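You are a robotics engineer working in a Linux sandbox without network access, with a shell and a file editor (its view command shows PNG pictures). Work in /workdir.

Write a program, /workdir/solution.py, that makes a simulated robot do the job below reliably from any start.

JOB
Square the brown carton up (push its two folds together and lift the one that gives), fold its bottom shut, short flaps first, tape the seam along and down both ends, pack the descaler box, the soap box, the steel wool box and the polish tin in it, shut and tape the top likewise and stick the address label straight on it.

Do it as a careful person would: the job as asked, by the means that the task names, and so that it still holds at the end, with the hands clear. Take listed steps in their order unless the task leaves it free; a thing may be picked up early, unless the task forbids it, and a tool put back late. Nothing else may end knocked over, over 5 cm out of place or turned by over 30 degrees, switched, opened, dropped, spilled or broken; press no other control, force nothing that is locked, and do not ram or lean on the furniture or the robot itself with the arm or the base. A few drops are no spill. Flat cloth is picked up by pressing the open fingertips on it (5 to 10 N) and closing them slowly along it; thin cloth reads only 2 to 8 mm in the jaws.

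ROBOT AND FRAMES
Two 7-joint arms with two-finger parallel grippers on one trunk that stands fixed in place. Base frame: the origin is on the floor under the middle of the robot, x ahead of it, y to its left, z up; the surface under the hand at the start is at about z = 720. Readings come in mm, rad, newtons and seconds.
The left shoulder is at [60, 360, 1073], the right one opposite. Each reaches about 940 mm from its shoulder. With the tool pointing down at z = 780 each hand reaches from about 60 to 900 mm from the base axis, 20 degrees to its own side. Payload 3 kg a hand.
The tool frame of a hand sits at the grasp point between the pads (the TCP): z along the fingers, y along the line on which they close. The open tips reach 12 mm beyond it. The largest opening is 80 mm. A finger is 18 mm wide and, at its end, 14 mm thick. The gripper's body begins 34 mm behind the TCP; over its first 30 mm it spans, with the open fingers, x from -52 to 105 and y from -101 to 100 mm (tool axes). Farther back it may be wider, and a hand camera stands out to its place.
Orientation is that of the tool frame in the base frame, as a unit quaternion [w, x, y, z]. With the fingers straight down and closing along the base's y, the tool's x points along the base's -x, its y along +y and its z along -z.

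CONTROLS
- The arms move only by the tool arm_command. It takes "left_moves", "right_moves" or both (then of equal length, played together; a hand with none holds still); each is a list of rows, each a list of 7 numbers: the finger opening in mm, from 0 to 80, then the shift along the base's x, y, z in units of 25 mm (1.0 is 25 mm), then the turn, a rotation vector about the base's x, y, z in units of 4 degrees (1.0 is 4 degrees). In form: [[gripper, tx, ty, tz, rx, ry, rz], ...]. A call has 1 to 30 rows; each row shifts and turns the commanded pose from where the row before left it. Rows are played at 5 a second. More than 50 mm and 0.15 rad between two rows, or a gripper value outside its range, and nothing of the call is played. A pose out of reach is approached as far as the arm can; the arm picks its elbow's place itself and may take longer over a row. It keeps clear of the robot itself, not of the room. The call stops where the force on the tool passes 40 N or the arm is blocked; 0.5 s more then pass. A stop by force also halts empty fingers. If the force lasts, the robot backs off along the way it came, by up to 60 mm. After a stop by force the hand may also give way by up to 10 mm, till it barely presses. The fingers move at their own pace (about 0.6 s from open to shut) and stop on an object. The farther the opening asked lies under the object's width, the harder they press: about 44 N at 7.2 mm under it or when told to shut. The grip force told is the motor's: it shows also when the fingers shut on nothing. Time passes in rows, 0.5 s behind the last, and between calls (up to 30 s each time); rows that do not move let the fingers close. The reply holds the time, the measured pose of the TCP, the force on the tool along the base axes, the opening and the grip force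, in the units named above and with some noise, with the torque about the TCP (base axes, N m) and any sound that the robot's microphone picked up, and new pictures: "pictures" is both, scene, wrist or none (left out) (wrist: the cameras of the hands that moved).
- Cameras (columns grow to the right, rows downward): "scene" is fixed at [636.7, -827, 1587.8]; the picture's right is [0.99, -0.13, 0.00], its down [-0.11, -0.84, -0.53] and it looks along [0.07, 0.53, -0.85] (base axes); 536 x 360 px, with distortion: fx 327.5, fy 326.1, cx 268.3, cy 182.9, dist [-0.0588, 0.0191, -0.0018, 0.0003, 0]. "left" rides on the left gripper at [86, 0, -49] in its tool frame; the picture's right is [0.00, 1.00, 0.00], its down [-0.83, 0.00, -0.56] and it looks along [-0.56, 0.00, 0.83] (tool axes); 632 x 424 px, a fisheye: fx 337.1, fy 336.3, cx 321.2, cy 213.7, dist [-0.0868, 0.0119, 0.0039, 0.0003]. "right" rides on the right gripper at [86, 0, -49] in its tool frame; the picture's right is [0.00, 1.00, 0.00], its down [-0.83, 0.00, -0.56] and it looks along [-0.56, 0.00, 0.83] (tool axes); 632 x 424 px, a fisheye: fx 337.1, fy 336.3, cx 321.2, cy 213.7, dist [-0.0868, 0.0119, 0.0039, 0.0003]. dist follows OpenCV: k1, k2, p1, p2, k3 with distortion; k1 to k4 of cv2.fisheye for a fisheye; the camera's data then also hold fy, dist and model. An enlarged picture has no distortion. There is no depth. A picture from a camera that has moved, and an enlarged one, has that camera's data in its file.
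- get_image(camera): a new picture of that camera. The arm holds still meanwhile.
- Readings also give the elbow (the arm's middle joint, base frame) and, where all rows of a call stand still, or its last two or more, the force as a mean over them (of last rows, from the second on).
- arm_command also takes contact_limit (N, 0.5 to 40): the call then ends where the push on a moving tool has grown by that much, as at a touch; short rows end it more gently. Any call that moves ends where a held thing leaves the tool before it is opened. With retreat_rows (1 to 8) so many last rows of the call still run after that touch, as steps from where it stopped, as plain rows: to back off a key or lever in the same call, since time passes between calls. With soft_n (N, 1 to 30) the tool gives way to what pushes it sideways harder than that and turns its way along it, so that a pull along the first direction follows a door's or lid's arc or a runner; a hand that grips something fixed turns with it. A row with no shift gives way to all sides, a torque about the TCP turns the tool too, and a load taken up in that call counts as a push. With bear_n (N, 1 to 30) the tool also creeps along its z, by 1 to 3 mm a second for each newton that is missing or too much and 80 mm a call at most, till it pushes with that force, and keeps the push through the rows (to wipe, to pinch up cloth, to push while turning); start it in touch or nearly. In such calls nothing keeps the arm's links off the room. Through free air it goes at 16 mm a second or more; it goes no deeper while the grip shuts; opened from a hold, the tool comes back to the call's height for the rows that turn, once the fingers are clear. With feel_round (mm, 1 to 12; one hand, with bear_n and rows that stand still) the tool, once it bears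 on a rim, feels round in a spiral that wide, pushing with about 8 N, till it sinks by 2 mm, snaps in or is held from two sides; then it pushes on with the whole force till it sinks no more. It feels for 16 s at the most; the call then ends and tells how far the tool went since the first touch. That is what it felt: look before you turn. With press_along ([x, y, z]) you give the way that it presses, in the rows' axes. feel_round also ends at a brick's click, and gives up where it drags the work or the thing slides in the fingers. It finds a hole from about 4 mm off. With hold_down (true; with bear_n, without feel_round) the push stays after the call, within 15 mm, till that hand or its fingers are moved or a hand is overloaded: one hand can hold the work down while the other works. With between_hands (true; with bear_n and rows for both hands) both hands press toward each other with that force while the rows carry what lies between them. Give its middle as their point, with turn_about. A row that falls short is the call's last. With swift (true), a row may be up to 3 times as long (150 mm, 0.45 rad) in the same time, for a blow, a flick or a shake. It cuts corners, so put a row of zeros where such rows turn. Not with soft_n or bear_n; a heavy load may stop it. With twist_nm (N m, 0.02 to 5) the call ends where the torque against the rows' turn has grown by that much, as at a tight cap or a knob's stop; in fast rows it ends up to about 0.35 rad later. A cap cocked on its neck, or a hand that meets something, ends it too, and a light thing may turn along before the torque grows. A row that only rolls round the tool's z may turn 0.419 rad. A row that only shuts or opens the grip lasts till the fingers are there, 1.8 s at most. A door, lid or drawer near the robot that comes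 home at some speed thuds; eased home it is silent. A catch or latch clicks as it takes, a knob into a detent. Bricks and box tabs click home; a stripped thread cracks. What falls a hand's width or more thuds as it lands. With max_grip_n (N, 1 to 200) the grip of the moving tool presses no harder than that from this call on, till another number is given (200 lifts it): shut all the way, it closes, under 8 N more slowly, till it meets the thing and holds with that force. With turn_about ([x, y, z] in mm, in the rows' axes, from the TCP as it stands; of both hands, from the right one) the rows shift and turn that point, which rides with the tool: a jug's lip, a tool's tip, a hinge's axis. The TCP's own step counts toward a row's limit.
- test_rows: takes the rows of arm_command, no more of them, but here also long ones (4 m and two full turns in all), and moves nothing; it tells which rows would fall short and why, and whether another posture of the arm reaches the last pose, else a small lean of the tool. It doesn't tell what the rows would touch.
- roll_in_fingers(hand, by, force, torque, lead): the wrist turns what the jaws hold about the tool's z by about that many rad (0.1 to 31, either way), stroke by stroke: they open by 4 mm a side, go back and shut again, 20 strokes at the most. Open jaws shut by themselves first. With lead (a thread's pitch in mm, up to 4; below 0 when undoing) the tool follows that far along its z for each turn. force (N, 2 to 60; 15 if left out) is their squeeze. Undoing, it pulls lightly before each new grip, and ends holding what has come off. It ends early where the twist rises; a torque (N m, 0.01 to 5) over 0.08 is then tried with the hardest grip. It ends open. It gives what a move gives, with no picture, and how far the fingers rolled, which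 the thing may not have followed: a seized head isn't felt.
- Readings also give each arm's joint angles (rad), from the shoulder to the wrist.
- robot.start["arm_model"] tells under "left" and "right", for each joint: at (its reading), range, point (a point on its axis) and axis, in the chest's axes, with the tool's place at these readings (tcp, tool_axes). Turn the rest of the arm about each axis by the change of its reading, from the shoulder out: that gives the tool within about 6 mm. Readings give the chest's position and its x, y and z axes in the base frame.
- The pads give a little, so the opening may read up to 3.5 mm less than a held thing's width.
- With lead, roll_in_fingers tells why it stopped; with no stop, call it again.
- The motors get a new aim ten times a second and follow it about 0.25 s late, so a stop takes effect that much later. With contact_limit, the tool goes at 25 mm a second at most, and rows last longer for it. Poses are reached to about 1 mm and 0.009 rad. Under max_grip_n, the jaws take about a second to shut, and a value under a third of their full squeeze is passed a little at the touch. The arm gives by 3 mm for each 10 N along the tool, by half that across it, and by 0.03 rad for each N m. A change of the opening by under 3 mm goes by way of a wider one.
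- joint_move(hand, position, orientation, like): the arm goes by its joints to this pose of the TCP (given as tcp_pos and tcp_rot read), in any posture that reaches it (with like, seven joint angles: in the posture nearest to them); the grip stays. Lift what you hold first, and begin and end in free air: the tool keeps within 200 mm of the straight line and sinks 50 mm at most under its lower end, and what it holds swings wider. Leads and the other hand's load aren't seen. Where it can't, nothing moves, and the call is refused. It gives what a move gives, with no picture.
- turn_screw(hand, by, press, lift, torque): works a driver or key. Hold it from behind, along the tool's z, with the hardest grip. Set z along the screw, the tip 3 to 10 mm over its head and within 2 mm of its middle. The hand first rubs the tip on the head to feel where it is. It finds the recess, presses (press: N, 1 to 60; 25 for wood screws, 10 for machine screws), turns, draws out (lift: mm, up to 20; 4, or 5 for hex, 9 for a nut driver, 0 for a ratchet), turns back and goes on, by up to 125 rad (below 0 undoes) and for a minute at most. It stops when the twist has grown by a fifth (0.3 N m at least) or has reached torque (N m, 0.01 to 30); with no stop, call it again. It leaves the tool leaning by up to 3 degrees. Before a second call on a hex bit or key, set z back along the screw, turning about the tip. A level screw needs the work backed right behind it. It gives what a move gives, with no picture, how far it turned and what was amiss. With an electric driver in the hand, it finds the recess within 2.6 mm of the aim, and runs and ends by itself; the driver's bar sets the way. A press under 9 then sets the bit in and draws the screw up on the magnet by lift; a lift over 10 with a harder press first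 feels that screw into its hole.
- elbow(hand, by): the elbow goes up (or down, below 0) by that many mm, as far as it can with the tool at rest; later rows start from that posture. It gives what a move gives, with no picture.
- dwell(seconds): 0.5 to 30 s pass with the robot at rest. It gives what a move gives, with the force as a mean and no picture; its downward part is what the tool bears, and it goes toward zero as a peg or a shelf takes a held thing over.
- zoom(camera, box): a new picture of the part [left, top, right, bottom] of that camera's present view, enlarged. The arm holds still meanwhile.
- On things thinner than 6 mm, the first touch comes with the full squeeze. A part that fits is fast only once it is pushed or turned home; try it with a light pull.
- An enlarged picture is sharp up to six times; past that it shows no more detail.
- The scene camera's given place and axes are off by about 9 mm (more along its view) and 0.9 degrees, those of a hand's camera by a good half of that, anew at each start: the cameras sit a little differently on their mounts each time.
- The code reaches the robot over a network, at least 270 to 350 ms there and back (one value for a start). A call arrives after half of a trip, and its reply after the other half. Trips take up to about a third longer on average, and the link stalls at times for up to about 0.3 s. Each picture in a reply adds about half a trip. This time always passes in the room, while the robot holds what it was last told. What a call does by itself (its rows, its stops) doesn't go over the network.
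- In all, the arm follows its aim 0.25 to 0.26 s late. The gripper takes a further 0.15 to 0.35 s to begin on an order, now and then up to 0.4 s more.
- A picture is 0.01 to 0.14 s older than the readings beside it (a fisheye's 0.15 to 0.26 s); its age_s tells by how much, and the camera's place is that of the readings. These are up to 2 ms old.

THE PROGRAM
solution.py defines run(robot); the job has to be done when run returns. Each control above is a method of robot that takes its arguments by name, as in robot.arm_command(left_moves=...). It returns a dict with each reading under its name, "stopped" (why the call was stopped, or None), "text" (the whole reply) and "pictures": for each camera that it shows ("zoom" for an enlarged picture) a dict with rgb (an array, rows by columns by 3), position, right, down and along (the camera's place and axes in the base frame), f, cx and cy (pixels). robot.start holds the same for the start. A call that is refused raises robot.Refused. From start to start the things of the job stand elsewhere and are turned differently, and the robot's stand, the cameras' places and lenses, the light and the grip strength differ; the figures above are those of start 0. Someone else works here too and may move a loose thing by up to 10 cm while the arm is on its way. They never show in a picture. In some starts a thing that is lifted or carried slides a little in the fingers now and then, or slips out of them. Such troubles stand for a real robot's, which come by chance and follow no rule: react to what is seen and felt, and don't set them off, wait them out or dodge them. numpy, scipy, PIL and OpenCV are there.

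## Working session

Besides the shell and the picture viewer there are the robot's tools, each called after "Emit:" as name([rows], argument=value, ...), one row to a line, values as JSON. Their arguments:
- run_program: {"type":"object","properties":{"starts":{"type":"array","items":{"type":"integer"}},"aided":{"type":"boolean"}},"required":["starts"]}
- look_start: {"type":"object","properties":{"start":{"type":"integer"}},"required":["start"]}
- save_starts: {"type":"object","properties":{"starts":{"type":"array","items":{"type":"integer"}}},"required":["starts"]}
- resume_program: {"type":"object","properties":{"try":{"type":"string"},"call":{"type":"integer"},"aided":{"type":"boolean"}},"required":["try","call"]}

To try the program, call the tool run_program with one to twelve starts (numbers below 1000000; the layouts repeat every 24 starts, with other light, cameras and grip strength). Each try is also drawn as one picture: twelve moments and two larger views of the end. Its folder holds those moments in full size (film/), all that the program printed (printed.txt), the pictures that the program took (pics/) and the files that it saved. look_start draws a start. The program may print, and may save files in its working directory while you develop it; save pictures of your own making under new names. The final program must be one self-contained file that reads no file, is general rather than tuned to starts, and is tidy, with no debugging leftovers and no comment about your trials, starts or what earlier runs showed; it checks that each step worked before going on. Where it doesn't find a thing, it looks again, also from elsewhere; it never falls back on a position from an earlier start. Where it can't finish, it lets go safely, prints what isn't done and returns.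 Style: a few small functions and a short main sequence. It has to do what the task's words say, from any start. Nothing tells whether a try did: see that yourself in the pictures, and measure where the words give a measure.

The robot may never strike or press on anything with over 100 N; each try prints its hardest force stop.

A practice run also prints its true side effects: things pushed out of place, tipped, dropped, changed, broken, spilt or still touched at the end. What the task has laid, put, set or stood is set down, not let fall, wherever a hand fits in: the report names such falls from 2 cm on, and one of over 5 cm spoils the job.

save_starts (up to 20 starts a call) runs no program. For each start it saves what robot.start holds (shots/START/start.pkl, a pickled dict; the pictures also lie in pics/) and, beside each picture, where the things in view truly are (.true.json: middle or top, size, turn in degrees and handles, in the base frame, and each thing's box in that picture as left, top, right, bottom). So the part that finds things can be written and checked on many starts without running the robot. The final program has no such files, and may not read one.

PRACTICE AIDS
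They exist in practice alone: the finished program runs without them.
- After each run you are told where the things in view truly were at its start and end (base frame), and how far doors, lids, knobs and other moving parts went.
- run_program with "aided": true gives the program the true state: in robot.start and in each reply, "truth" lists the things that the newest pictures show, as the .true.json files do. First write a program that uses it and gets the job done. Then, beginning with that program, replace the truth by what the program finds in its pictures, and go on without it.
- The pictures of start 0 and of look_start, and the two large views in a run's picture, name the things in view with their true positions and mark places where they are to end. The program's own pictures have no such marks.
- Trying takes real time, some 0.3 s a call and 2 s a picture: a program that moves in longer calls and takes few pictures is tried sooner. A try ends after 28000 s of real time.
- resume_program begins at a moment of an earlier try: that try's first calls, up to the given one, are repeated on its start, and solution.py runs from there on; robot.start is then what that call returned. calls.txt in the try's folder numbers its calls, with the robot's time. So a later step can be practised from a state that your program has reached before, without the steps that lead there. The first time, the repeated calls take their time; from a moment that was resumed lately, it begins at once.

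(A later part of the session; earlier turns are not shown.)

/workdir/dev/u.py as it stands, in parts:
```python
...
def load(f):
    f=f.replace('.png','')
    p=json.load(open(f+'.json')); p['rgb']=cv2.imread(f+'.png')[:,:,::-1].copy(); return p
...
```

```bash
cd /workdir; sed -n '/^# -* the tape/,/^def find_shut/p' runs/066_start25/solution.py; cat dev/z_dev.py; cat dev/x_tape.py; cat dev/mk.sh; nproc; free -g
```

```text
# ---------------------------------------------------------------- the tape

GUN_GRIP, ROLLER = vec(-43, -17, 28), vec(141.5, -50.5, 29)
TAPE_DOWN = 47


class Gun:
    """The tape gun in a hand; its head may droop in the fingers."""

    def __init__(self, hand, box):
        self.hand, self.box, self.droop = hand, box, 0
        self.as_taken = self.handle_depths()

    def handle_depths(self):
        """How far the handle is from the camera, near its end and near the fingers, judged by its width."""
        view, axes = self.hand.look(), self.hand.pose()[1]
        blue = tinted(cv2.medianBlur(view.rgb, 7), (185, 250), 0.2, 0.02)
        middle, rows = int(view.centre[0]), np.r_[5:15, 240:290:5]
        a, b = (view.rays(np.c_[middle + side * (1 + blue[rows, middle::side].argmin(1)), rows]) @ axes for side in (-1, 1))
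        return np.median((20 / (b[:, 1] / b[:, 2] - a[:, 1] / a[:, 2])).reshape(2, -1), 1)

    def check_hold(self):
        end, front = self.as_taken - self.handle_depths()
        droop = np.degrees(front / 55) - 0.5
        if not -2.5 < droop < 8 or (droop < 3 and end < -3):
            raise Stopped('the tape gun has slid in the fingers')
        self.droop = max(droop, 0)

    def pose(self, x, z, slope):
        """The hand's pose with the roller at a point in the plane of the seam and the handle at a slope."""
        axes = self.box.axes @ rot(Y, slope) @ rot(X, 90)
        return self.box(x, 0, z) + axes @ (GUN_GRIP - ROLLER), axes @ rot(Y, -self.droop) @ DOWN, 0

    def follow(self, path, **options):
        self.hand.follow([self.pose(*at) for at in path], **options)

    def roller(self):
        position, axes = self.hand.pose()
        return self.box.local(position - axes @ DOWN.T @ rot(Y, self.droop) @ (GUN_GRIP - ROLLER))


def take_gun(right, room):
    """Takes the gun by the front of its handle and lifts it gently, since its head is heavy."""
    place = find_gun(right, room.gun, 20, 10)
    right.move(place(*GUN_GRIP) + 50 * Z, place.axes @ DOWN, 56, tail=1)
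    if right.touch(-50 * Z, 6) or not right.grip(19, 25):
        raise Stopped('the tape gun was not caught')
    gun = Gun(right, room.carton)
    right.shift(15 * Z, step=5)
    right.follow([(right.aim[0] + vec(-5, 5, 30), None, 0), (vec(620, room.carton.origin[1] - 300, 940), None, 0)], step=18)
    return gun


def return_gun(right, room):
    right.move(room.gun(*GUN_GRIP) + 150 * Z, room.gun.axes @ DOWN, step=25)
    right.shift(-100 * Z, step=25, tail=1)
    right.touch(-60 * Z)
    right.release(56)
    right.shift(200 * Z)


def tape_far_end(gun):
    """Sets the tape on the far wall and rolls it up and over the edge."""
    hand, along = gun.hand, gun.box.axes[:, 0]
    position, axes, _ = gun.pose(170, 50, 50)
    hand.move(position + vec(-60, -180, 0), axes, step=25)
    gun.follow([(170, 50, 50), (165, 0, 65)], tail=2)
    gun.check_hold()
    gun.follow([(150, -TAPE_DOWN, 85)], tail=2)
    hand.touch(-25 * along)
    hand.bear(5, -along, tail=3)
    hand.bear(5, -along, Z * (-2 - gun.roller()[2]), step=6)
    radius = gun.roller()[0] - 121.25
    gun.follow([(121 + radius * cos(a), 3 + 14 * sin(a), 85 - a / 6) for a in range(15, 91, 15)] + [(108, 17, 68)], tail=2)
    hand.bear(8, tail=4)


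def tape_near_end(gun):
    """Rolls the tape over the near edge and down the wall, and cuts it."""
    hand, along = gun.hand, gun.box.axes[:, 0]
    x, _, z = gun.roller()
    gun.follow([(x, z, slope) for slope in range(64, 39, -4)], tail=1)
    hand.bear(6, tail=6)
    z = gun.roller()[2]
    gun.follow([(-121 - 13 * sin(a), z - 14 + 13 * cos(a), 40 - a / 6) for a in range(0, 91, 15)] + [(-134, z - 22, 25)], tail=2)
    hand.bear(5, along, tail=6)
    hand.bear(5, along, Z * (-TAPE_DOWN - gun.roller()[2]), step=6)
    if hand.read('contact_force')[2] > 3:
        raise Stopped('the roller hangs on the edge')
    x = gun.roller()[0]
    gun.follow([(x, -TAPE_DOWN, slope) for slope in range(28, 53, 3)], tail=2)
    gun.follow([(x - 30, 8 - TAPE_DOWN, 55), (-170, 60, 50)])


def run_gun(left, gun):
    """Tells whether tape was heard to come off the roll all the way, and to be cut only at the end."""
    hand = gun.hand
    hand.heard = ''
    tape_far_end(gun)
    if hand.heard.split('snap')[-1].count('rip') < 2:
        return False
    press_at(left, gun.box, -30, 76)
    hand.heard = ''
    hand.bear(8, offset=gun.box.axes[:, 0] * (-109 - gun.roller()[0]), step=8)
    if hand.heard.count('rip') < 3 or 'snap' in hand.heard:
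        return False
    tape_near_end(gun)
    return 'snap' in hand.heard


def find_shut(right, guess):


# ======== development only
import pickle, sys, time, traceback
np.set_printoptions(precision=1, suppress=True, linewidth=220)
LOG = open('log.txt', 'w', buffering=1)
def log(*a): print(*a, file=LOG)
class Spy:
    def __init__(s, robot):
        s.r, s.start, s.Refused, s.n, s.truth, s.fresh, s.looks = robot, robot.start, robot.Refused, 0, {}, {}, []
        s.aided = 'truth' in robot.start
    def __getattr__(s, name):
        def call(**k):
            st = [f for f in traceback.extract_stack() if f.filename.endswith('solution.py')]
            where = [f for f in st if f.name not in ('call', 'travel', 'play', 'follow', 'move', 'shift', 'run', 'job', 'touch', 'bear', 'grip', 'jump', 'wait', 'look', 'rise', '<lambda>', 'attempt', 'spied', 'seek', 'scene', 'release', 'go_home', 'job', '<genexpr>')]
            tag = '/'.join(f.name for f in where[-2:]) + (':%d' % where[-1].lineno if where else '')
            try: r = getattr(s.r, name)(**k)
            except Exception as e: log('REFUSED', tag, name, e); raise
            s.n += 1
            if r.get('pictures') and 'truth' in r: s.fresh = {t['name']: t for t in r['truth']}; s.truth.update(s.fresh)
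            hs = [h for h in (LEFT, RIGHT) if h + '_moves' in k or k.get('hand') == h]
            ex = [t for t in r['text'].split('\n') if t and not t.startswith(('clock', 'left_', 'right_', 'chest', 'stopped')) and 'so far' not in t and 'allow a turn' not in t and 'picture' not in t.lower()]
            o = ' '.join(f"{h[0]}{np.round(r[h+'_tcp_pos']).astype(int).tolist()} F{np.round(r[h+'_contact_force']).astype(int).tolist()} M{np.round(r[h+'_moment'],1).tolist()} g{r[h+'_opening']}" + (f" q{np.round(r[h+'_joint angles'],1).tolist()}" if name == 'joint_move' or ex else '') for h in hs).replace(', ', ',')
            stop = r.get('stopped') and ('touch' if 'as was asked' in r['stopped'] else 'STOP ' + r['stopped'][11:100])
            if name != 'get_image' or 'heard' in r['text']: log(s.n, '%.0fs' % r.get('clock', 0), tag, 'J' if name == 'joint_move' else 'B' if 'bear_n' in k else '', o, stop or '', 'TXT %s' % [e[:170] for e in ex] if ex else '')
            s.last = r
            return r
        return call
    def scene(s):
        if not s.aided: return {}
        T = dict(s.fresh); s.get_image(camera='scene'); T.update(s.fresh); return T
def brief(T):
    c = T.get('brown carton')
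    o = {n[13:].replace(' flap', '').replace('bottom', 'B').replace('top', 'T').replace(' ', ''): round(t['now']) for n, t in T.items() if 'now' in t and 'carton' in n and abs(t['now']) > 2 and ('wall' not in n or 'back' in n)}
    return f"{c and (c['centre'], c['yaw'], c['tilt'])} {o}"
def true_box(T, z):
    c = T['brown carton']; skew = T.get('brown carton back wall', {'now': 92})['now'] - 90
    up = z < 850
    p = vec(*c['centre']) + rot(Z, c['yaw']) @ vec(1.5 * skew, -86.5 if up else 86.5, 0)
    return Place(p[0], p[1], c['yaw'], z, 1)
def show(p): return f'({p.origin[0]:.1f},{p.origin[1]:.1f}/{p.yaw:.1f} s{p.score:.2f})'
def diff(p, q, per=360): return f'ERR({p.origin[0]-q.origin[0]:.1f},{p.origin[1]-q.origin[1]:.1f}/{wrap(p.yaw-q.yaw,per):.1f})'
_look = Hand.look
def look(self, *a):
    v = _look(self, *a); S.view = (S.n, self.name, self.mount, v.picture); S.truth_at_look = dict(S.fresh); return v
Hand.look = look
def keep(name, T, a):
    S.looks.append((name, getattr(S, 'view', None), T, [x for x in a if isinstance(x, (dict, str)) and 'Place' not in repr(x)], [(*x.origin, x.yaw) for x in a if isinstance(x, Place)])); pickle.dump(S.looks, open('looks.pkl', 'wb'))
def spy(name, after, scene=True):
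    f = globals()[name]
    def spied(*a, **k):
        miss = None
        try: r = f(*a, **k)
        except Failed as e: log('   MISS', name, e); r = None; miss = e
        T = S.scene() if scene else dict(S.fresh); keep(name, T, a)
        try: r2 = after(r, T, *a)
        except KeyError as e: r2 = None; S.aided and log('   no truth', name, e)
        if r2 is not None: log('   BAD FIND')
        if miss: raise miss
        return r
    globals()[name] = spied
def judge(r, t, per=360):
    if r: log('      ', diff(r, t, per))
    return t if not r or np.linalg.norm((r.origin - t.origin)[:2]) > 9 or abs(wrap(r.yaw - t.yaw, per)) > 5 else None
def _flat(r, T, *a):
    log('   flat', r and (show(r[0]), r[1]), brief(T)); c = T['brown carton']; r and judge(r[0], Place(*c['centre'][:2], c['yaw'] + 90))
def _lying(r, T, *a):
    log('   lying', r and show(r), brief(T)); c = T['brown carton']; return judge(r, Place(*c['centre'][:2], c['yaw'] + 90))
def _gun(r, T, *a):
    log('   gun', r and show(r)); c = T['blue tape gun']; judge(r, Place(*c['centre'][:2], c['yaw']))
def _label(r, T, *a):
    c = T.get('address label'); log('   label', r and show(r), c and (c['centre'], c['yaw'], c['tilt'], c['foot_top_z'])); c = T['address label']
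    return judge(r, Place(*c['centre'][:2], c['yaw'] + 90, c['centre'][2]))
def _state(r, T, *a): log('   state', r if isinstance(r, (bool, np.bool_)) else '', brief(T), [(n, T[n]['centre'], T[n].get('yaw'), T[n].get('tilt')) for n in ('blue tape gun',) if n in T])
def _open(r, T, right, guess, angles, *a):
    log('   box', r and (show(r[0]), [float(v) for v in r[1].values()][:2]), brief(T))
    t = true_box(T, guess.origin[2]); up = guess.origin[2] < 850; k = 'top' if up else 'bottom'
    A = {fl: T.get(f'brown carton {n} {k} flap', {'now': angles[fl]})['now'] for fl, n in ((FAR, 'right'), (NEAR, 'left'))}
    if judge(r and r[0], t) or max(abs(r[1][f] - A[f]) for f in A) > 12: return t, {**angles, **A}
def _shut(r, T, right, guess):
    log('   shut', r and show(r), brief(T)); return judge(r, true_box(T, guess.origin[2]))
def _goods(r, T, *a):
    room = next(x for x in a if isinstance(x, Room)); b = room.carton
    log('   goods', r if r is None else np.round(r).tolist(), [(n[:4], np.round(b.local(vec(*T[n]['centre']))).tolist(), T[n].get('yaw'), T[n].get('tilt')) for n in GOODS if n in T and abs(b.local(vec(*T[n]['centre']))[1]) < 100])
def _plan(r, T, *a):
    if r: h, spot = r; log('   plan', a[3], h.hand.name, h.turn, h.height, np.round(h.axes[:, 2], 2).tolist(), spot and show(spot))
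def _picked(r, T, room, name, hold):
    p, R = hold.hand.pose(); t = T[name]; log('   in hand', r, R.T @ (vec(*t['centre']) - p), t['tilt'], 'want', hold.axes.T @ (vec(0, 0, GOODS[name][0][2] / 2) - hold.tip) + (0, 0, 12))
_fg = Room.find_good
def find_good(self, view, name):
    r = _fg(self, view, name); t = S.fresh.get(name); keep('good', dict(S.fresh), [name])
    log('   good', name, r and show(r), r and t and diff(r, Place(*t['centre'][:2], t['yaw'] if 'box' in name else 0), 180)); return r
Room.find_good = find_good
_st = shows_tape
def shows_tape(v, b): r = _st(v, b); log('   shows tape', r); return r
_br = brightness
def brightness(v, l): r = _br(v, l); log('   brightness', r); return r
_hd = Gun.handle_depths
def handle_depths(self):
    r = _hd(self); keep('held', dict(S.fresh), []); p, R = self.hand.pose(); t = S.fresh.get('blue tape gun'); log('   gun in hand', r, t and DOWN @ R.T @ (vec(*t['centre']) - p) + GUN_GRIP); return r
Gun.handle_depths = handle_depths
for n, f, sc in (('find_flat', _flat, 0), ('find_gun', _gun, 0), ('find_lying', _lying, 1), ('find_label', _label, 0), ('find_laid_label', _label, 1), ('find_open', _open, 1), ('find_shut', _shut, 1), ('take_over', _state, 1),
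                 ('lay_tape', _state, 1), ('look_in', _goods, 0), ('plan_pick', _plan, 0), ('pick', _picked, 1)): spy(n, f, sc)
def dump(o): return ('P', *o.origin, o.yaw) if isinstance(o, Place) else {k: dump(v) for k, v in o.items()} if isinstance(o, dict) else o
def undump(o): return Place(o[1], o[2], o[4], o[3]) if isinstance(o, tuple) and o[0] == 'P' else {k: undump(v) for k, v in o.items()} if isinstance(o, dict) else o
def marked(k, what, step):
    def job(left, right, room):
        S.room = (left, right, room); log('=====', k, what, 'after call', S.n)
        pickle.dump((S.n, dump(room.__dict__), [(h.mount, h.aim, h.gap, h.load) for h in (left, right)]), open(f'state{k}.pkl', 'wb')); step(left, right, room)
    return what, job
STEPS = tuple(marked(k, *s) for k, s in enumerate(STEPS))
def resumed(robot, folder, k):
    global S
    S = Spy(robot); left, right = Hand(S, LEFT), Hand(S, RIGHT); room = Room.__new__(Room)
    S.n, d, hs = pickle.load(open(f'/workdir/runs/{folder}/state{k}.pkl', 'rb')); room.__dict__ = undump(d)
    for h, v in zip((left, right), hs): h.mount, h.aim, h.gap, h.load = v
    return left, right, room
_run = run
def run(robot):
    global S
    S = Spy(robot)
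    try: _run(S)
    except Exception: log(traceback.format_exc()); print(traceback.format_exc()[-100:])
    try:
        if S.aided and getattr(S, 'room', None) and S.room[2].carton.origin[2] == UPRIGHT:
            _, right, room = S.room; b = room.carton; right.rise(1050)
            for at, h in (((-215, 0, 130), -90), ((0, 0, 250), -90), ((180, -20, 110), -130)): right.look(*overhead(*b(*at), h, 0)); keep('inspect', {}, [])
            right.move(*overhead(600, -600, 1080))
    except Exception: log(traceback.format_exc())
    try: log('END', S.n, brief(S.scene()))
    except Exception: pass
def run(robot):
    left, right, room = resumed(robot, '066_start31', 2)
    try: tape_seam(left, right, room)
    except Exception: log(traceback.format_exc())
    b = room.carton; right.rise(1100)
    for at, h in (((-215, 0, 130), -90), ((0, 0, 250), -90), ((180, -20, 110), -130)): right.look(*overhead(*b(*at), h, 0)); keep('inspect', {}, [])
#!/bin/sh
# mk.sh [final]
cd /workdir
if [ "$1" = final ]; then cat src/[a-y]_*.py > solution.py; else cat src/[a-y]_*.py dev/z_dev.py $1 > solution.py; fi
python3 -m pyflakes solution.py 2>/dev/null; python3 -c "import runpy,os; os.chdir('/tmp'); runpy.run_path('/workdir/solution.py')"; wc -l solution.py
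2
               total        used        free      shared  buff/cache   available
Mem:               3           0           3           0           0           3
Swap:              0           0           0
```

```bash
cd /workdir; python3 - <<'E'
import json,glob
for s in range(24):
    for f in glob.glob(f'shots/{s}/**/*.true.json',recursive=True):
        d=json.load(open(f)); T=d if isinstance(d,list) else d.get('things',d)
        g=[t for t in T if t['name']=='blue tape gun']
        if g: print(s,g[0]['centre'],g[0]['yaw'],g[0].get('size')); break
E
sed -n 1,60p dev/kin.py; cat dev/x_gun.py; grep -a "in hand\|variant\|==" runs/067_start31/log.txt | head -40
```

```text
import sys,pickle; sys.path.insert(0,'/workdir/dev')
from lib0 import *
_s=pickle.load(open('/workdir/shots/0/start.pkl','rb'))
def rodr(a,t):
    K=np.array([[0,-a[2],a[1]],[a[2],0,-a[0]],[-a[1],a[0],0]]); return np.eye(3)+np.sin(t)*K+(1-np.cos(t))*K@K
class Arm:
    def __init__(s,h):
        m=_s['arm_model'][h]; s.h=h; s.at=A(m['at']); s.lo,s.hi=A(m['range']).T; s.pt=A(m['point'])+A(0,0,1073); s.ax=[unit(a) for a in m['axis']]
        s.tcp=A(m['tcp'])+A(0,0,1073); s.Rt=A(m['tool_axes']).T
    def fk(s,q):
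        R=np.eye(3); t=np.zeros(3); P=[];W=[]
        for i in range(7):
            P.append(R@s.pt[i]+t); W.append(R@s.ax[i]); Ri=rodr(s.ax[i],q[i]-s.at[i])
            t=t+R@(s.pt[i]-Ri@s.pt[i]); R=R@Ri
        return R@s.tcp+t,R@s.Rt,np.array(P),np.array(W)
    def ik(s,p,R,q0=None,it=80):
        q=(s.at if q0 is None else A(q0)).copy(); mid=(s.lo+s.hi)/2; half=(s.hi-s.lo)/2
        for k in range(it):
            x,Rx,P,W=s.fk(q); e=np.r_[(A(p)-x)/300,Rot.from_matrix(R@Rx.T).as_rotvec()]
            if np.abs(e).max()<1e-3 and k>8: break
            J=np.vstack([np.cross(W,x-P).T/300,W.T]); w=np.ones(7)
            for _ in range(2):
                Jw=J*w; Ji=Jw.T@np.linalg.inv(Jw@Jw.T+1e-3*np.eye(6)); g=-0.15*((q-mid)/half)**7*(k<it-15)
                dq=w*(Ji@e+(np.eye(7)-Ji@Jw)@g); w=np.where(((q<=s.lo)&(dq<0))|((q>=s.hi)&(dq>0)),0,w)
            q=np.clip(q+dq*min(1,0.3/max(np.abs(dq).max(),1e-9)),s.lo,s.hi)
        x,Rx,P,W=s.fk(q)
        return q,np.linalg.norm(A(p)-x)+300*np.linalg.norm(Rot.from_matrix(R@Rx.T).as_rotvec())
    def any(s,p,R,n=8):
        rng=np.random.default_rng(0); best=(None,1e9)
        for i in range(n):
            q0=s.at+(rng.normal(size=7)*A(.4,.3,.6,.3,1.2,.8,1.2) if i else 0); q,e=s.ik(p,R,np.clip(q0,s.lo,s.hi))
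            if e<best[1]: best=(q,e)
            if e<2: break
        return best
    def margin(s,q): return np.minimum(q-s.lo,s.hi-q).min()
ARM={h:Arm(h) for h in('left','right')}
from scipy.optimize import least_squares
def _solve(s,p,R,q0,w=0.02,near=0):
    mid=(s.lo+s.hi)/2; half=(s.hi-s.lo)/2; q0=np.clip(q0,s.lo+1e-3,s.hi-1e-3)
    def f(q):
        x,Rx,P,W=s.fk(q); return np.r_[(x-A(p))/300,Rot.from_matrix(Rx@R.T).as_rotvec(),w*((q-mid)/half)**5*0.3,near*(q-q0)]
    def j(q):
        x,Rx,P,W=s.fk(q); return np.vstack([np.cross(W,x-P).T/300,W.T,np.diag(w*1.5*((q-mid)/half)**4/half),near*np.eye(7)])
    r=least_squares(f,q0,j,bounds=(s.lo,s.hi),max_nfev=60); e=r.fun
    return r.x,300*(np.linalg.norm(e[:3])+np.linalg.norm(e[3:6]))
def sols(h,p,R,n=12):
    s=ARM[h]; rng=np.random.default_rng(0); out=[]
    for i in range(n):
        q0=s.at+(rng.normal(size=7)*A(.5,.3,.8,.3,1.5,.8,1.5) if i else 0); q,e=_solve(s,p,R,q0)
        if e<3 and all(np.abs(q-o).max()>.7 for o in out): out.append(q)
    return out
def track(h,poses,q):
    out=[]
    for p,R in poses:
        q,e=_solve(ARM[h],p,R,q,near=0.004); out.append((q,e))
    return out
def ps(h,p,R,tag=''):
    S=sols(h,p,R); print(tag,h,A(p),'NONE' if not S else '')
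    for q in S: print('     ',np.round(q,2).tolist(),'margin %.2f'%ARM[h].margin(q),'elbow',ARM[h].fk(q)[2][3])
def run(robot):
    global S
    S = Spy(robot); left, right = Hand(S, LEFT), Hand(S, RIGHT)
    box = Place(635, -310, 0, BOTTOM_UP)
    def gun_true():
        right.look(); T = S.scene(); t = T.get('blue tape gun') or S.truth.get('blue tape gun'); return t
    def rel(tag, pre):
        right.move(tail=8); M = right.read('moment'); F = right.read('contact_force'); v = right.look(); keep('held', {}, [])
        t = S.fresh.get('blue tape gun'); p, R = right.pose()
        log('   >>', tag, 'ff', right.read('finger_force'), 'g', right.read('opening'), t and (rot(Y, -pre) @ DOWN @ R.T @ (vec(*t['centre']) - p)), 'M', np.round(R.T @ M, 3).tolist(), 'F', R.T @ F)
    right.look(*overhead(620, -630, 1080)); t = gun_true(); home = Place(*t['centre'][:2], t['yaw'])
    for z, pre in ((28, 0), (23, 0), (28, 14), (22, 11), (28, 0), (28, 14)):
        try:
            right.look(*overhead(620, -630, 1080)); t = gun_true(); place = Place(*t['centre'][:2], t['yaw'])
            grip = vec(-43, -17, z); A = rot(Y, -pre) @ DOWN
            log('== variant', z, pre)
            right.move(place(*grip) + 50 * Z, place.axes @ A, 56, tail=1)
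            log('   touch', right.touch(-50 * Z, 6), right.grip(19, 25)); rel('taken', pre)
            right.shift(15 * Z, step=5)
            right.follow([(right.aim[0] + vec(-5, 5, 30), None, 0), (vec(620, -610, 940), None, 0)], step=18); rel('lifted', pre)
            def pose(x, zz, slope):
                axes = box.axes @ rot(Y, slope) @ rot(X, 90)
                return box(x, 0, zz) + axes @ (grip - ROLLER), axes @ A, 0
            p, a, _ = pose(170, 50, 50)
            right.move(p + vec(-60, -180, 0), a, step=25)
            right.follow([pose(170, 50, 50), pose(165, 0, 65)], tail=2); rel('work', pre)
            if pre:
                for at in ((150, -47, 85), (108, 17, 82), (-109, 17, 82), (-109, 17, 40), (-134, -5, 25), (-134, -47, 25), (-134, -47, 52), (-170, 60, 50)):
                    right.follow([pose(*at)], tail=1)
            p, a, _ = pose(-100, 80, 50); right.move(p - 150 * Y, a, step=30, tail=1)
            right.move(home(*grip) + 150 * Z, home.axes @ A, step=25); right.shift(-100 * Z, step=25, tail=1); right.touch(-60 * Z); right.release(56); right.shift(200 * Z)
        except Stopped as e:
            log('   stopped', e); right.back_off()
== variant 28 0
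== variant 23 0
== variant 28 14
== variant 22 11
== variant 28 0
== variant 28 14
```

```bash
cd /workdir; cat src/b_vision.py src/c_things.py
```

```text
# ---------------------------------------------------------------- pictures

class View:
    """A picture of a hand's camera; mount is how far that camera sits off its given place."""

    def __init__(self, picture, mount):
        self.picture, self.rgb = picture, picture['rgb']
        given = np.column_stack([picture['right'], picture['down'], picture['along']])
        self.origin = picture['position'] + given @ mount[:3]
        self.axes = given @ Rotation.from_rotvec(np.radians(mount[3:])).as_matrix()
        self.centre, self.focal = vec(picture['cx'], picture['cy']), vec(picture['f'], picture['fy'])
        self.edges = {}

    def _stretch(self, angle):
        k, a2 = self.picture['dist'], angle * angle
        return 1 + a2 * (k[0] + a2 * (k[1] + a2 * (k[2] + a2 * k[3])))

    def project(self, points):
        p = (points - self.origin) @ self.axes
        radius = np.hypot(p[..., 0], p[..., 1]) + 1e-9
        angle = np.arctan2(radius, p[..., 2])
        return self.centre + self.focal * p[..., :2] * (angle * self._stretch(angle) / radius)[..., None]

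    def rays(self, pixels):
        p = (pixels - self.centre) / self.focal
        angle = radius = np.hypot(p[..., 0], p[..., 1]) + 1e-9
        for _ in range(10):
            angle = radius / self._stretch(angle)
        return np.concatenate([p * (np.sin(angle) / radius)[..., None], np.cos(angle)[..., None]], -1) @ self.axes.T

    def sees(self, pixels):
        """Which pixels lie in the lens's circle and clear of the open fingers."""
        u, v = np.moveaxis(pixels - self.centre, -1, 0)
        inside = (pixels > 3).all(-1) & (pixels < vec(*self.rgb.shape[1::-1]) - 4).all(-1) & (u * u + v * v < 315 ** 2)
        return inside & ((v < 85) | (np.abs(u) < 110))

    def colours(self, points):
        """The colours at points in space; NaN where the picture does not show them."""
        pixels = self.project(points)
        found = sample(self.rgb.astype(np.float32), pixels)
        found[~self.sees(pixels)] = np.nan
        return found


def sample(image, pixels):
    """Bilinear lookup."""
    u = np.clip(pixels[..., 0], 0, image.shape[1] - 1.001)
    v = np.clip(pixels[..., 1], 0, image.shape[0] - 1.001)
    i, j = v.astype(int), u.astype(int)
    a, b = (v - i)[..., None], (u - j)[..., None]
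    return (image[i, j] * (1 - b) + image[i, j + 1] * b) * (1 - a) + (image[i + 1, j] * (1 - b) + image[i + 1, j + 1] * b) * a


def pad_corners(pictures):
    """The pixels of the open pads' inner upper corners; the pads are what is dark in every picture."""
    light = np.sort([picture['rgb'][250:].max(-1) for picture in pictures], 0)[-2:].mean(0)
    middle, corners = light.shape[1] // 2, []
    for side in (-1, 1):
        half = light[:, middle::side][:, :200]
        smooth = cv2.blur(half, (25, 25))
        _, parts = cv2.connectedComponents((half < 0.6 * smooth.min() + 0.4 * np.median(half)).astype(np.uint8))
        rows, columns = np.nonzero(parts == parts.flat[smooth.argmin()])
        corners.append((middle + side * np.sort(columns)[:60].mean(), 250 + np.sort(rows)[:60].mean()))
    return np.array(corners)


def shared_spots(pictures):
    """For each two pictures, their numbers and the pixels at which both show the same spots."""
    sift, matcher, spots = cv2.SIFT_create(contrastThreshold=0.02), cv2.BFMatcher(), []
    for picture in pictures:
        keys, marks = sift.detectAndCompute(cv2.cvtColor(picture['rgb'], cv2.COLOR_RGB2GRAY), None)
        pixels = np.array([key.pt for key in keys]) - 0.25
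        seen = View(picture, np.zeros(6)).sees(pixels)
        spots.append((pixels[seen], marks[seen]))
    for i, j in itertools.combinations(range(len(pictures)), 2):
        good = [a for a, b in matcher.knnMatch(spots[i][1], spots[j][1], k=2) if a.distance < 0.75 * b.distance]
        yield i, j, spots[i][0][[m.queryIdx for m in good]], spots[j][0][[m.trainIdx for m in good]]


def calibrate(pictures):
    """Finds the camera's mount: the one with which the pads show where they are and the rays to each spot meet."""
    pairs, corners, given = list(shared_spots(pictures)), pad_corners(pictures), View(pictures[0], np.zeros(6))
    pads = given.origin + vec((-42.9, 36.3, 110), (42.9, 36.3, 110)) @ given.axes.T

    def misses(mount, slack):
        views = [View(picture, mount) for picture in pictures]
        parts = [mount / vec(2, 2, 3, 0.2, 0.2, 0.2), 3 * (views[0].project(pads) - corners).ravel()]
        for i, j, first, second in pairs:
            base, a, b = unit(views[j].origin - views[i].origin), views[i].rays(first), views[j].rays(second)
            across_a, across_b = np.cross(base, a), np.cross(base, b)
            miss = np.sum(across_a * b, -1) / np.sqrt(np.sum(across_a ** 2 + across_b ** 2, -1)) * given.focal[0]
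            parts.append(slack * np.arctan(miss / slack))
        return np.concatenate(parts)

    mount = np.zeros(6)
    for slack in (4, 1):
        mount = least_squares(misses, mount, args=(slack,), x_scale=vec(10, 10, 10, 1, 1, 1)).x
    return mount


def edge_maps(view, spread):
    """For each of eight directions, how clearly an edge runs that way within spread pixels (0 to 1)."""
    if spread not in view.edges:
        if spread:
            disc = cv2.getStructuringElement(cv2.MORPH_ELLIPSE, (2 * spread + 1,) * 2)
            maps = [cv2.dilate(m, disc) for m in edge_maps(view, 0)]
        else:
            light = cv2.GaussianBlur(np.log(view.rgb.astype(np.float32) + 20), (0, 0), 0.7)
            du, dv = cv2.Sobel(light, -1, 1, 0, scale=1 / 8), cv2.Sobel(light, -1, 0, 1, scale=1 / 8)
            across = [np.linalg.norm(dv * cos(a) - du * sin(a), axis=-1) for a in np.arange(8) * 22.5]
            clear = [np.maximum(across[k] - across[k - 4], 0) for k in range(8)]
            seen = view.sees(np.dstack(np.meshgrid(np.arange(light.shape[1]), np.arange(light.shape[0]))))
            maps = [np.where(seen, c / (c + 0.06), 0.1).astype(np.float32) for c in clear]
        view.edges[spread] = np.stack(maps)
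    return view.edges[spread]


def outline(*corners):
    """The lines round a polygon."""
    return list(zip(corners, corners[1:] + corners[:1]))


def rectangle(length, width, z, x=0, y=0):
    return outline(*[(x + a * length / 2, y + b * width / 2, z) for a, b in ((1, 1), (-1, 1), (-1, -1), (1, -1))])


def circle(radius, z, x=0, y=0):
    return outline(*[(x + radius * cos(a), y + radius * sin(a), z) for a in range(0, 360, 15)])


def match(views, lines, poses, spread=0, count=300):
    """How well the lines of a model lie on edges in the views, for each of the poses (x, y, yaw, z)."""
    lines = np.array(lines, float)
    lengths = np.linalg.norm(lines[:, 1] - lines[:, 0], axis=1)
    along = np.interp((np.arange(count) + 0.5) / count * lengths.sum(), np.r_[0, lengths.cumsum()], np.arange(len(lines) + 1))
    start, end = np.moveaxis(lines[along.astype(int)], 1, 0)
    points = start + (end - start) * (along % 1)[:, None]
    total = np.zeros(len(poses))
    for yaw in np.unique(poses[:, 2]):
        chosen = poses[:, 2] == yaw
        placed = points @ rot(Z, yaw).T + poses[chosen][:, None, [0, 1, 3]]
        middle = placed.mean(0)
        for view in views:
            way = view.project(middle + unit(end - start) @ rot(Z, yaw).T) - view.project(middle)
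            kind = np.round(np.arctan2(way[:, 1], way[:, 0]) * 8 / np.pi).astype(int) % 8
            maps = edge_maps(view, spread)
            pixels = np.clip(view.project(placed), 0, vec(*maps.shape[:0:-1]) - 1)
            pixels[..., 1] += kind * maps.shape[1]
            total[chosen] += sample(maps.reshape(-1, maps.shape[2], 1), pixels).mean((1, 2))
    return total / len(views)


def grid(middle, reach, turn, step, turn_step):
    shifts = np.arange(-(reach // step), reach // step + 1) * step
    turns = np.arange(-(turn // turn_step), turn // turn_step + 1) * turn_step
    return middle + np.array(list(itertools.product(shifts, shifts, turns, [0])))


def fit(views, lines, guess, reach, turn):
    """The place of a model within reach and turn of a guess; its score tells how well it lies on edges."""
    turn_step = np.degrees(6 / np.linalg.norm(np.array(lines, float)[..., :2], axis=-1).max())
    poses = grid(vec(*guess.origin[:2], guess.yaw, guess.origin[2]), reach, turn, 5, turn_step)
    scores, found = match(views, lines, poses, 3, 90), []
    for _ in range(5):
        pose = poses[scores.argmax()]
        scores[(np.abs(poses - pose) < vec(8, 8, 1.5 * turn_step, 1)).all(1)] = 0
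        for step, spread in ((2, 1), (1, 0), (0.4, 0)):
            nearby = grid(pose, 2 * step, 2 * step * turn_step / 5, step, step * turn_step / 5)
            fine = match(views, lines, nearby, spread)
            pose = nearby[fine.argmax()]
        found.append(Place(*pose, score=fine.max()))
    return max(found, key=lambda place: place.score)


def hsv(colours):
    """Hues (degrees), saturations and values."""
    shown = np.nan_to_num(colours).astype(np.float32).reshape(-1, 1, 3) / 255
    return np.moveaxis(cv2.cvtColor(shown, cv2.COLOR_RGB2HSV).reshape(colours.shape), -1, 0)


def tinted(colours, hue, saturation, value=0.12):
    """Which colours have a hue in a range, and at least some saturation and value."""
    h, s, v = hsv(colours)
    return ((h - hue[0]) % 360 <= hue[1] - hue[0]) & (s >= saturation) & (v > value)


def patch(place, xs, ys, z, step=2):
    """Points over a level rectangle of a frame."""
    x, y = np.meshgrid(np.arange(xs[0], xs[1] + 1, step), np.arange(ys[0], ys[1] + 1, step))
    return np.dstack([x, y, np.full(x.shape, z)]) @ place.axes.T + place.origin


# ---------------------------------------------------------------- the things and how they look

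def mirrored(lines, axis):
    flip = np.where(np.arange(3) == axis, -1, 1)
    return list(lines) + [(vec(*a) * flip, vec(*b) * flip) for a, b in lines]


def flat_carton(rise=2.0):
    """The flat carton, about the middle of its lower long wall, with its short walls at an angle."""
    def short(x, s):
        return x, 114 - s * cos(rise), 5.5 + s * sin(rise)

    def long(x, s):
        return x, short(x, 168)[1] - s, short(x, 168)[2] + 2
    return mirrored([(short(0, 0), short(47, 0)), (short(47, 4), short(131.5, 4)), (short(131.5, 4), short(131.5, 164)),
                     (short(47, 164), short(131.5, 164)), (long(51, 1), long(137, 1)), (long(137, 1), long(137, 235)),
                     (long(0, 235), long(137, 235))], 0)


TAPE_GUN = (rectangle(127, 20, 44, -89, -17) + circle(53.5, 55, 34, 8) + circle(37, 55, 34, 8) + circle(12, 55, 140, -50.5))
LABEL, LABEL_HEIGHT = rectangle(114, 76, 0), 795.0
BOARD, BOARD_TOP = rectangle(220, 170, 6), 726.0
BASKET, BASKET_TOP = rectangle(498, 288, 85), 805.0

# The goods' sizes, ranges of hue and least saturations.
TIN, STEEL_WOOL, SOAP, DESCALER = 'polish tin', 'steel wool box', 'soap box', 'descaler box'
GOODS = {TIN: ((54, 54, 31), (340, 374), 0.3), STEEL_WOOL: ((90, 50, 42), (37, 66), 0.6),
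         SOAP: ((85, 54, 32), (80, 165), 0.2), DESCALER: ((95, 45, 50), (196, 245), 0.35)}


def good_lines(size):
    length, width, height = size
    if length == width:
        return circle(length / 2, height) + circle(length / 2, 0)[::2]
    return rectangle(length, width, height) * 2 + rectangle(length, width, 0)


def spot_good(view, name, floor, xs, ys):
    """Where the colour of a good shows most over a part of a floor; None if it does not show."""
    size, hue, saturation = GOODS[name]
    area = patch(floor, xs, ys, size[2] * 0.8, 4)
    colours = view.colours(area)
    brown = hsv(colours)[0][tinted(colours, (15, 45), 0.25)]
    if name == STEEL_WOOL and brown.size:
        hue = np.median(brown) + 5, hue[1]
    share = gaussian_filter(tinted(colours, hue, saturation).astype(float), 5, mode='constant')
    return area.reshape(-1, 3)[share.argmax()] if share.max() > 0.06 else None


FAR, NEAR, LEFT_FLAP, RIGHT_FLAP = (1, 0), (-1, 0), (0, 1), (0, -1)
UNFOLDED = dict.fromkeys((FAR, NEAR, LEFT_FLAP, RIGHT_FLAP), 0)
BOTTOM_UP, UPRIGHT = TABLE + 183, TABLE + 98


def flap_lines(flap, angle):
    """A flap of the standing carton that is folded in by an angle. The short flaps' hinges are at z = 0."""
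    out, along = vec(*flap, 0), vec(*flap[::-1], 0) * (80 if flap[0] else 117)
    hinge = out * 121.5 if flap[0] else out * 86.5 + Z * 3.5
    up, face = Z * cos(angle) - out * sin(angle), (out * cos(angle) + Z * sin(angle)) * 1.75
    edges = [hinge + up * 85 + face] + [hinge + up * 85 - face] * int(angle < 45) + [hinge + face] * int(angle >= 45)
    return [(p - along, p + along) for p in edges] + [(hinge + side, hinge + side + up * 85) for side in (along, -along)]


def skewed(lines, box):
    """The creases keep the carton two degrees out of square."""
    skew = sin(2) if box.origin[2] == BOTTOM_UP else -sin(2)
    return np.array(lines, float) @ (np.eye(3) + skew * np.outer(Y, X))


def open_carton(angles):
    corners = mirrored(mirrored([((120, 85, 0), (120, 85, -90))], 0), 1)
    return corners + [line for flap, angle in angles.items() for line in flap_lines(flap, angle)]


def lying_carton(lean):
    """The squared carton on its long wall, about that wall's middle."""
    y, z = 172 * sin(lean), 172 * cos(lean) + 4
    return mirrored(mirrored([((51, 118, 0), (137, 118, 0))], 1) + [((137, -118, 2), (137, 118, 2))], 0) + mirrored(
        [((137, y - 118, z), (137, y + 118, z))] + [((0, y + side, z), (137, y + side, z)) for side in (-120, 120)], 0)


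SHUT_CARTON = mirrored([((-117, 88, 4), (117, 88, 4))], 1) + mirrored([((123, -84, 1), (123, 84, 1))], 0)
```

```bash
cd /workdir; grep -a ">>\|variant" runs/067_start31/log.txt | cut -c1-150; grep -a ">>\|variant" runs/067_start30/log.txt | cut -c1-150 | head -12;  grep -ah -m1 "   gun (" runs/06[2-6]*/log.txt; ls shots shots/0 shots/0/pics; sed -n 60,100p dev/kin.py
```

```text
== variant 28 0
   >> taken ff 21.2 g 21.8 [43.  17.   1.5] M [0.066, 0.206, 0.01] F [-0.2  0.3 -0.1]
   >> lifted ff 20.3 g 21.8 [ 41.5  17.4 -12.2] M [0.093, 0.296, -0.019] F [-0.3 -0.1  4.1]
   >> work ff 20.7 g 21.8 [ 42.4  17.5 -11.9] M [0.051, -0.065, 0.22] F [-4.2 -1.7 -0.1]
== variant 23 0
   >> taken ff 21.2 g 22.0 [41.9 17.8  5.2] M [0.018, -0.203, -0.08] F [1.1 0.5 1. ]
   >> lifted ff 21.2 g 22.0 [41.7 17.8 -7.1] M [0.097, 0.278, 0.011] F [-0.7 -0.5  4.1]
   >> work ff 21.0 g 22.0 [42.3 17.6 -6.6] M [0.022, -0.046, 0.2] F [-3.9 -0.7 -0.1]
== variant 28 14
   >> taken ff 21.4 g 21.7 [42.9 17.2  2.9] M [0.163, -0.27, -0.101] F [0.5 0.4 0.5]
   >> lifted ff 20.8 g 21.7 [42.9 17.2  0. ] M [0.07, 0.301, -0.007] F [1.2 0.1 3.5]
   >> work ff 20.9 g 21.7 [43.6 16.6 -0.1] M [0.049, -0.009, 0.173] F [-2.7 -1.5  0.3]
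== variant 22 11
   >> taken ff 21.3 g 22.0 [42.6 17.6  5.4] M [-0.038, 0.081, 0.038] F [-0.3  0.   0.2]
   >> lifted ff 21.2 g 22.0 [43.1 17.8  1.9] M [0.094, 0.258, -0.058] F [ 0.7 -0.   4.1]
   >> work ff 20.5 g 22.0 [43.1 17.3  1.7] M [0.022, 0.006, 0.179] F [-4.  -1.8 -0. ]
== variant 28 0
   >> taken ff 21.1 g 22.1 [43.  17.6  1.1] M [0.034, 0.135, 0.011] F [-0.2  0.9 -0.9]
   >> lifted ff 20.6 g 22.1 [ 40.9  17.  -12.8] M [0.09, 0.265, -0.009] F [ 0.  -0.2  4.9]
   >> work ff 20.7 g 22.1 [ 41.6  16.7 -13.2] M [0.038, -0.081, 0.2] F [-4.3 -1.1 -0.8]
== variant 28 14
   >> taken ff 20.7 g 21.9 [44.3 17.1  1.8] M [0.011, 0.062, -0.095] F [-0.2  1.1  0.2]
   >> lifted ff 21.0 g 21.9 [44.7 17.6 -1.3] M [0.077, 0.294, -0.027] F [1.5 0.3 4.6]
   >> work ff 21.5 g 21.9 [45.3 17.7 -0.6] M [0.065, -0.027, 0.211] F [-2.9 -1.6  1.2]
== variant 28 0
   >> taken ff 30.9 g 22.0 [42.9 17.5  0.2] M [0.036, 0.203, 0.01] F [-0.   0.3 -0.2]
   >> lifted ff 30.7 g 22.0 [42.2 17.2 -0.1] M [0.064, 0.276, 0.011] F [-0.3  0.1  4.1]
   >> work ff 31.4 g 22.0 [42.5 17.1 -0.1] M [0.002, 0.066, 0.18] F [-4.  -1.6  0.4]
== variant 23 0
   >> taken ff 30.3 g 21.9 [45.5 17.3  3.8] M [-0.106, 0.249, -0.07] F [ 0.4  1.4 -1.7]
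   >> lifted ff 30.3 g 21.9 [45.7 16.7  3.4] M [0.083, 0.25, 0.011] F [-0.   0.4  3.6]
   >> work ff 30.8 g 21.9 [46.2 16.9  3.3] M [-0.009, -0.005, 0.19] F [-3.2 -0.9 -0.5]
== variant 28 14
   >> taken ff 31.1 g 22.2 [44.6 17.5  2.3] M [-0.157, 0.28, -0.055] F [ 1.1 -0.3 -2.3]
   >> lifted ff 30.8 g 22.2 [44.8 17.1  2.7] M [0.092, 0.289, -0.044] F [1.2 0.2 3.8]
   >> work ff 30.9 g 22.2 [44.6 17.8  2. ] M [0.034, 0.014, 0.208] F [-3.3 -1.8  1.1]
   gun (722.6,-692.0/-8.8 s0.72)
   gun (715.6,-693.4/16.6 s0.67)
   gun (730.0,-792.6/23.0 s0.70)
   gun (727.4,-593.4/13.0 s0.74)
   gun (722.4,-692.0/-8.8 s0.72)
   gun (723.0,-673.6/-5.3 s0.74)
   gun (730.6,-792.6/23.3 s0.69)
   gun (731.0,-682.4/27.2 s0.64)
   gun (729.4,-792.0/23.0 s0.69)
   gun (713.4,-625.4/9.3 s0.68)
   gun (716.0,-748.6/-0.6 s0.68)
   gun (744.6,-782.6/0.5 s0.63)
   gun (729.0,-792.6/23.0 s0.69)
   gun (714.0,-623.4/9.7 s0.72)
   gun (716.4,-746.0/-0.6 s0.65)
   gun (746.0,-783.4/0.6 s0.63)
   gun (728.0,-652.0/5.9 s0.69)
   gun (716.4,-681.0/19.7 s0.67)
   gun (724.4,-640.0/16.6 s0.70)
   gun (722.0,-705.0/21.3 s0.71)
shots:
0
1
10
11
12
13
14
15
16
17
18
19
2
20
21
22
23
3
4
5
6
7
8
9

shots/0:
pics
start.pkl

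shots/0/pics:
000_left.json
000_left.png
000_left.true.json
000_right.json
000_right.png
000_right.true.json
000_scene.json
000_scene.png
000_scene.true.json
```

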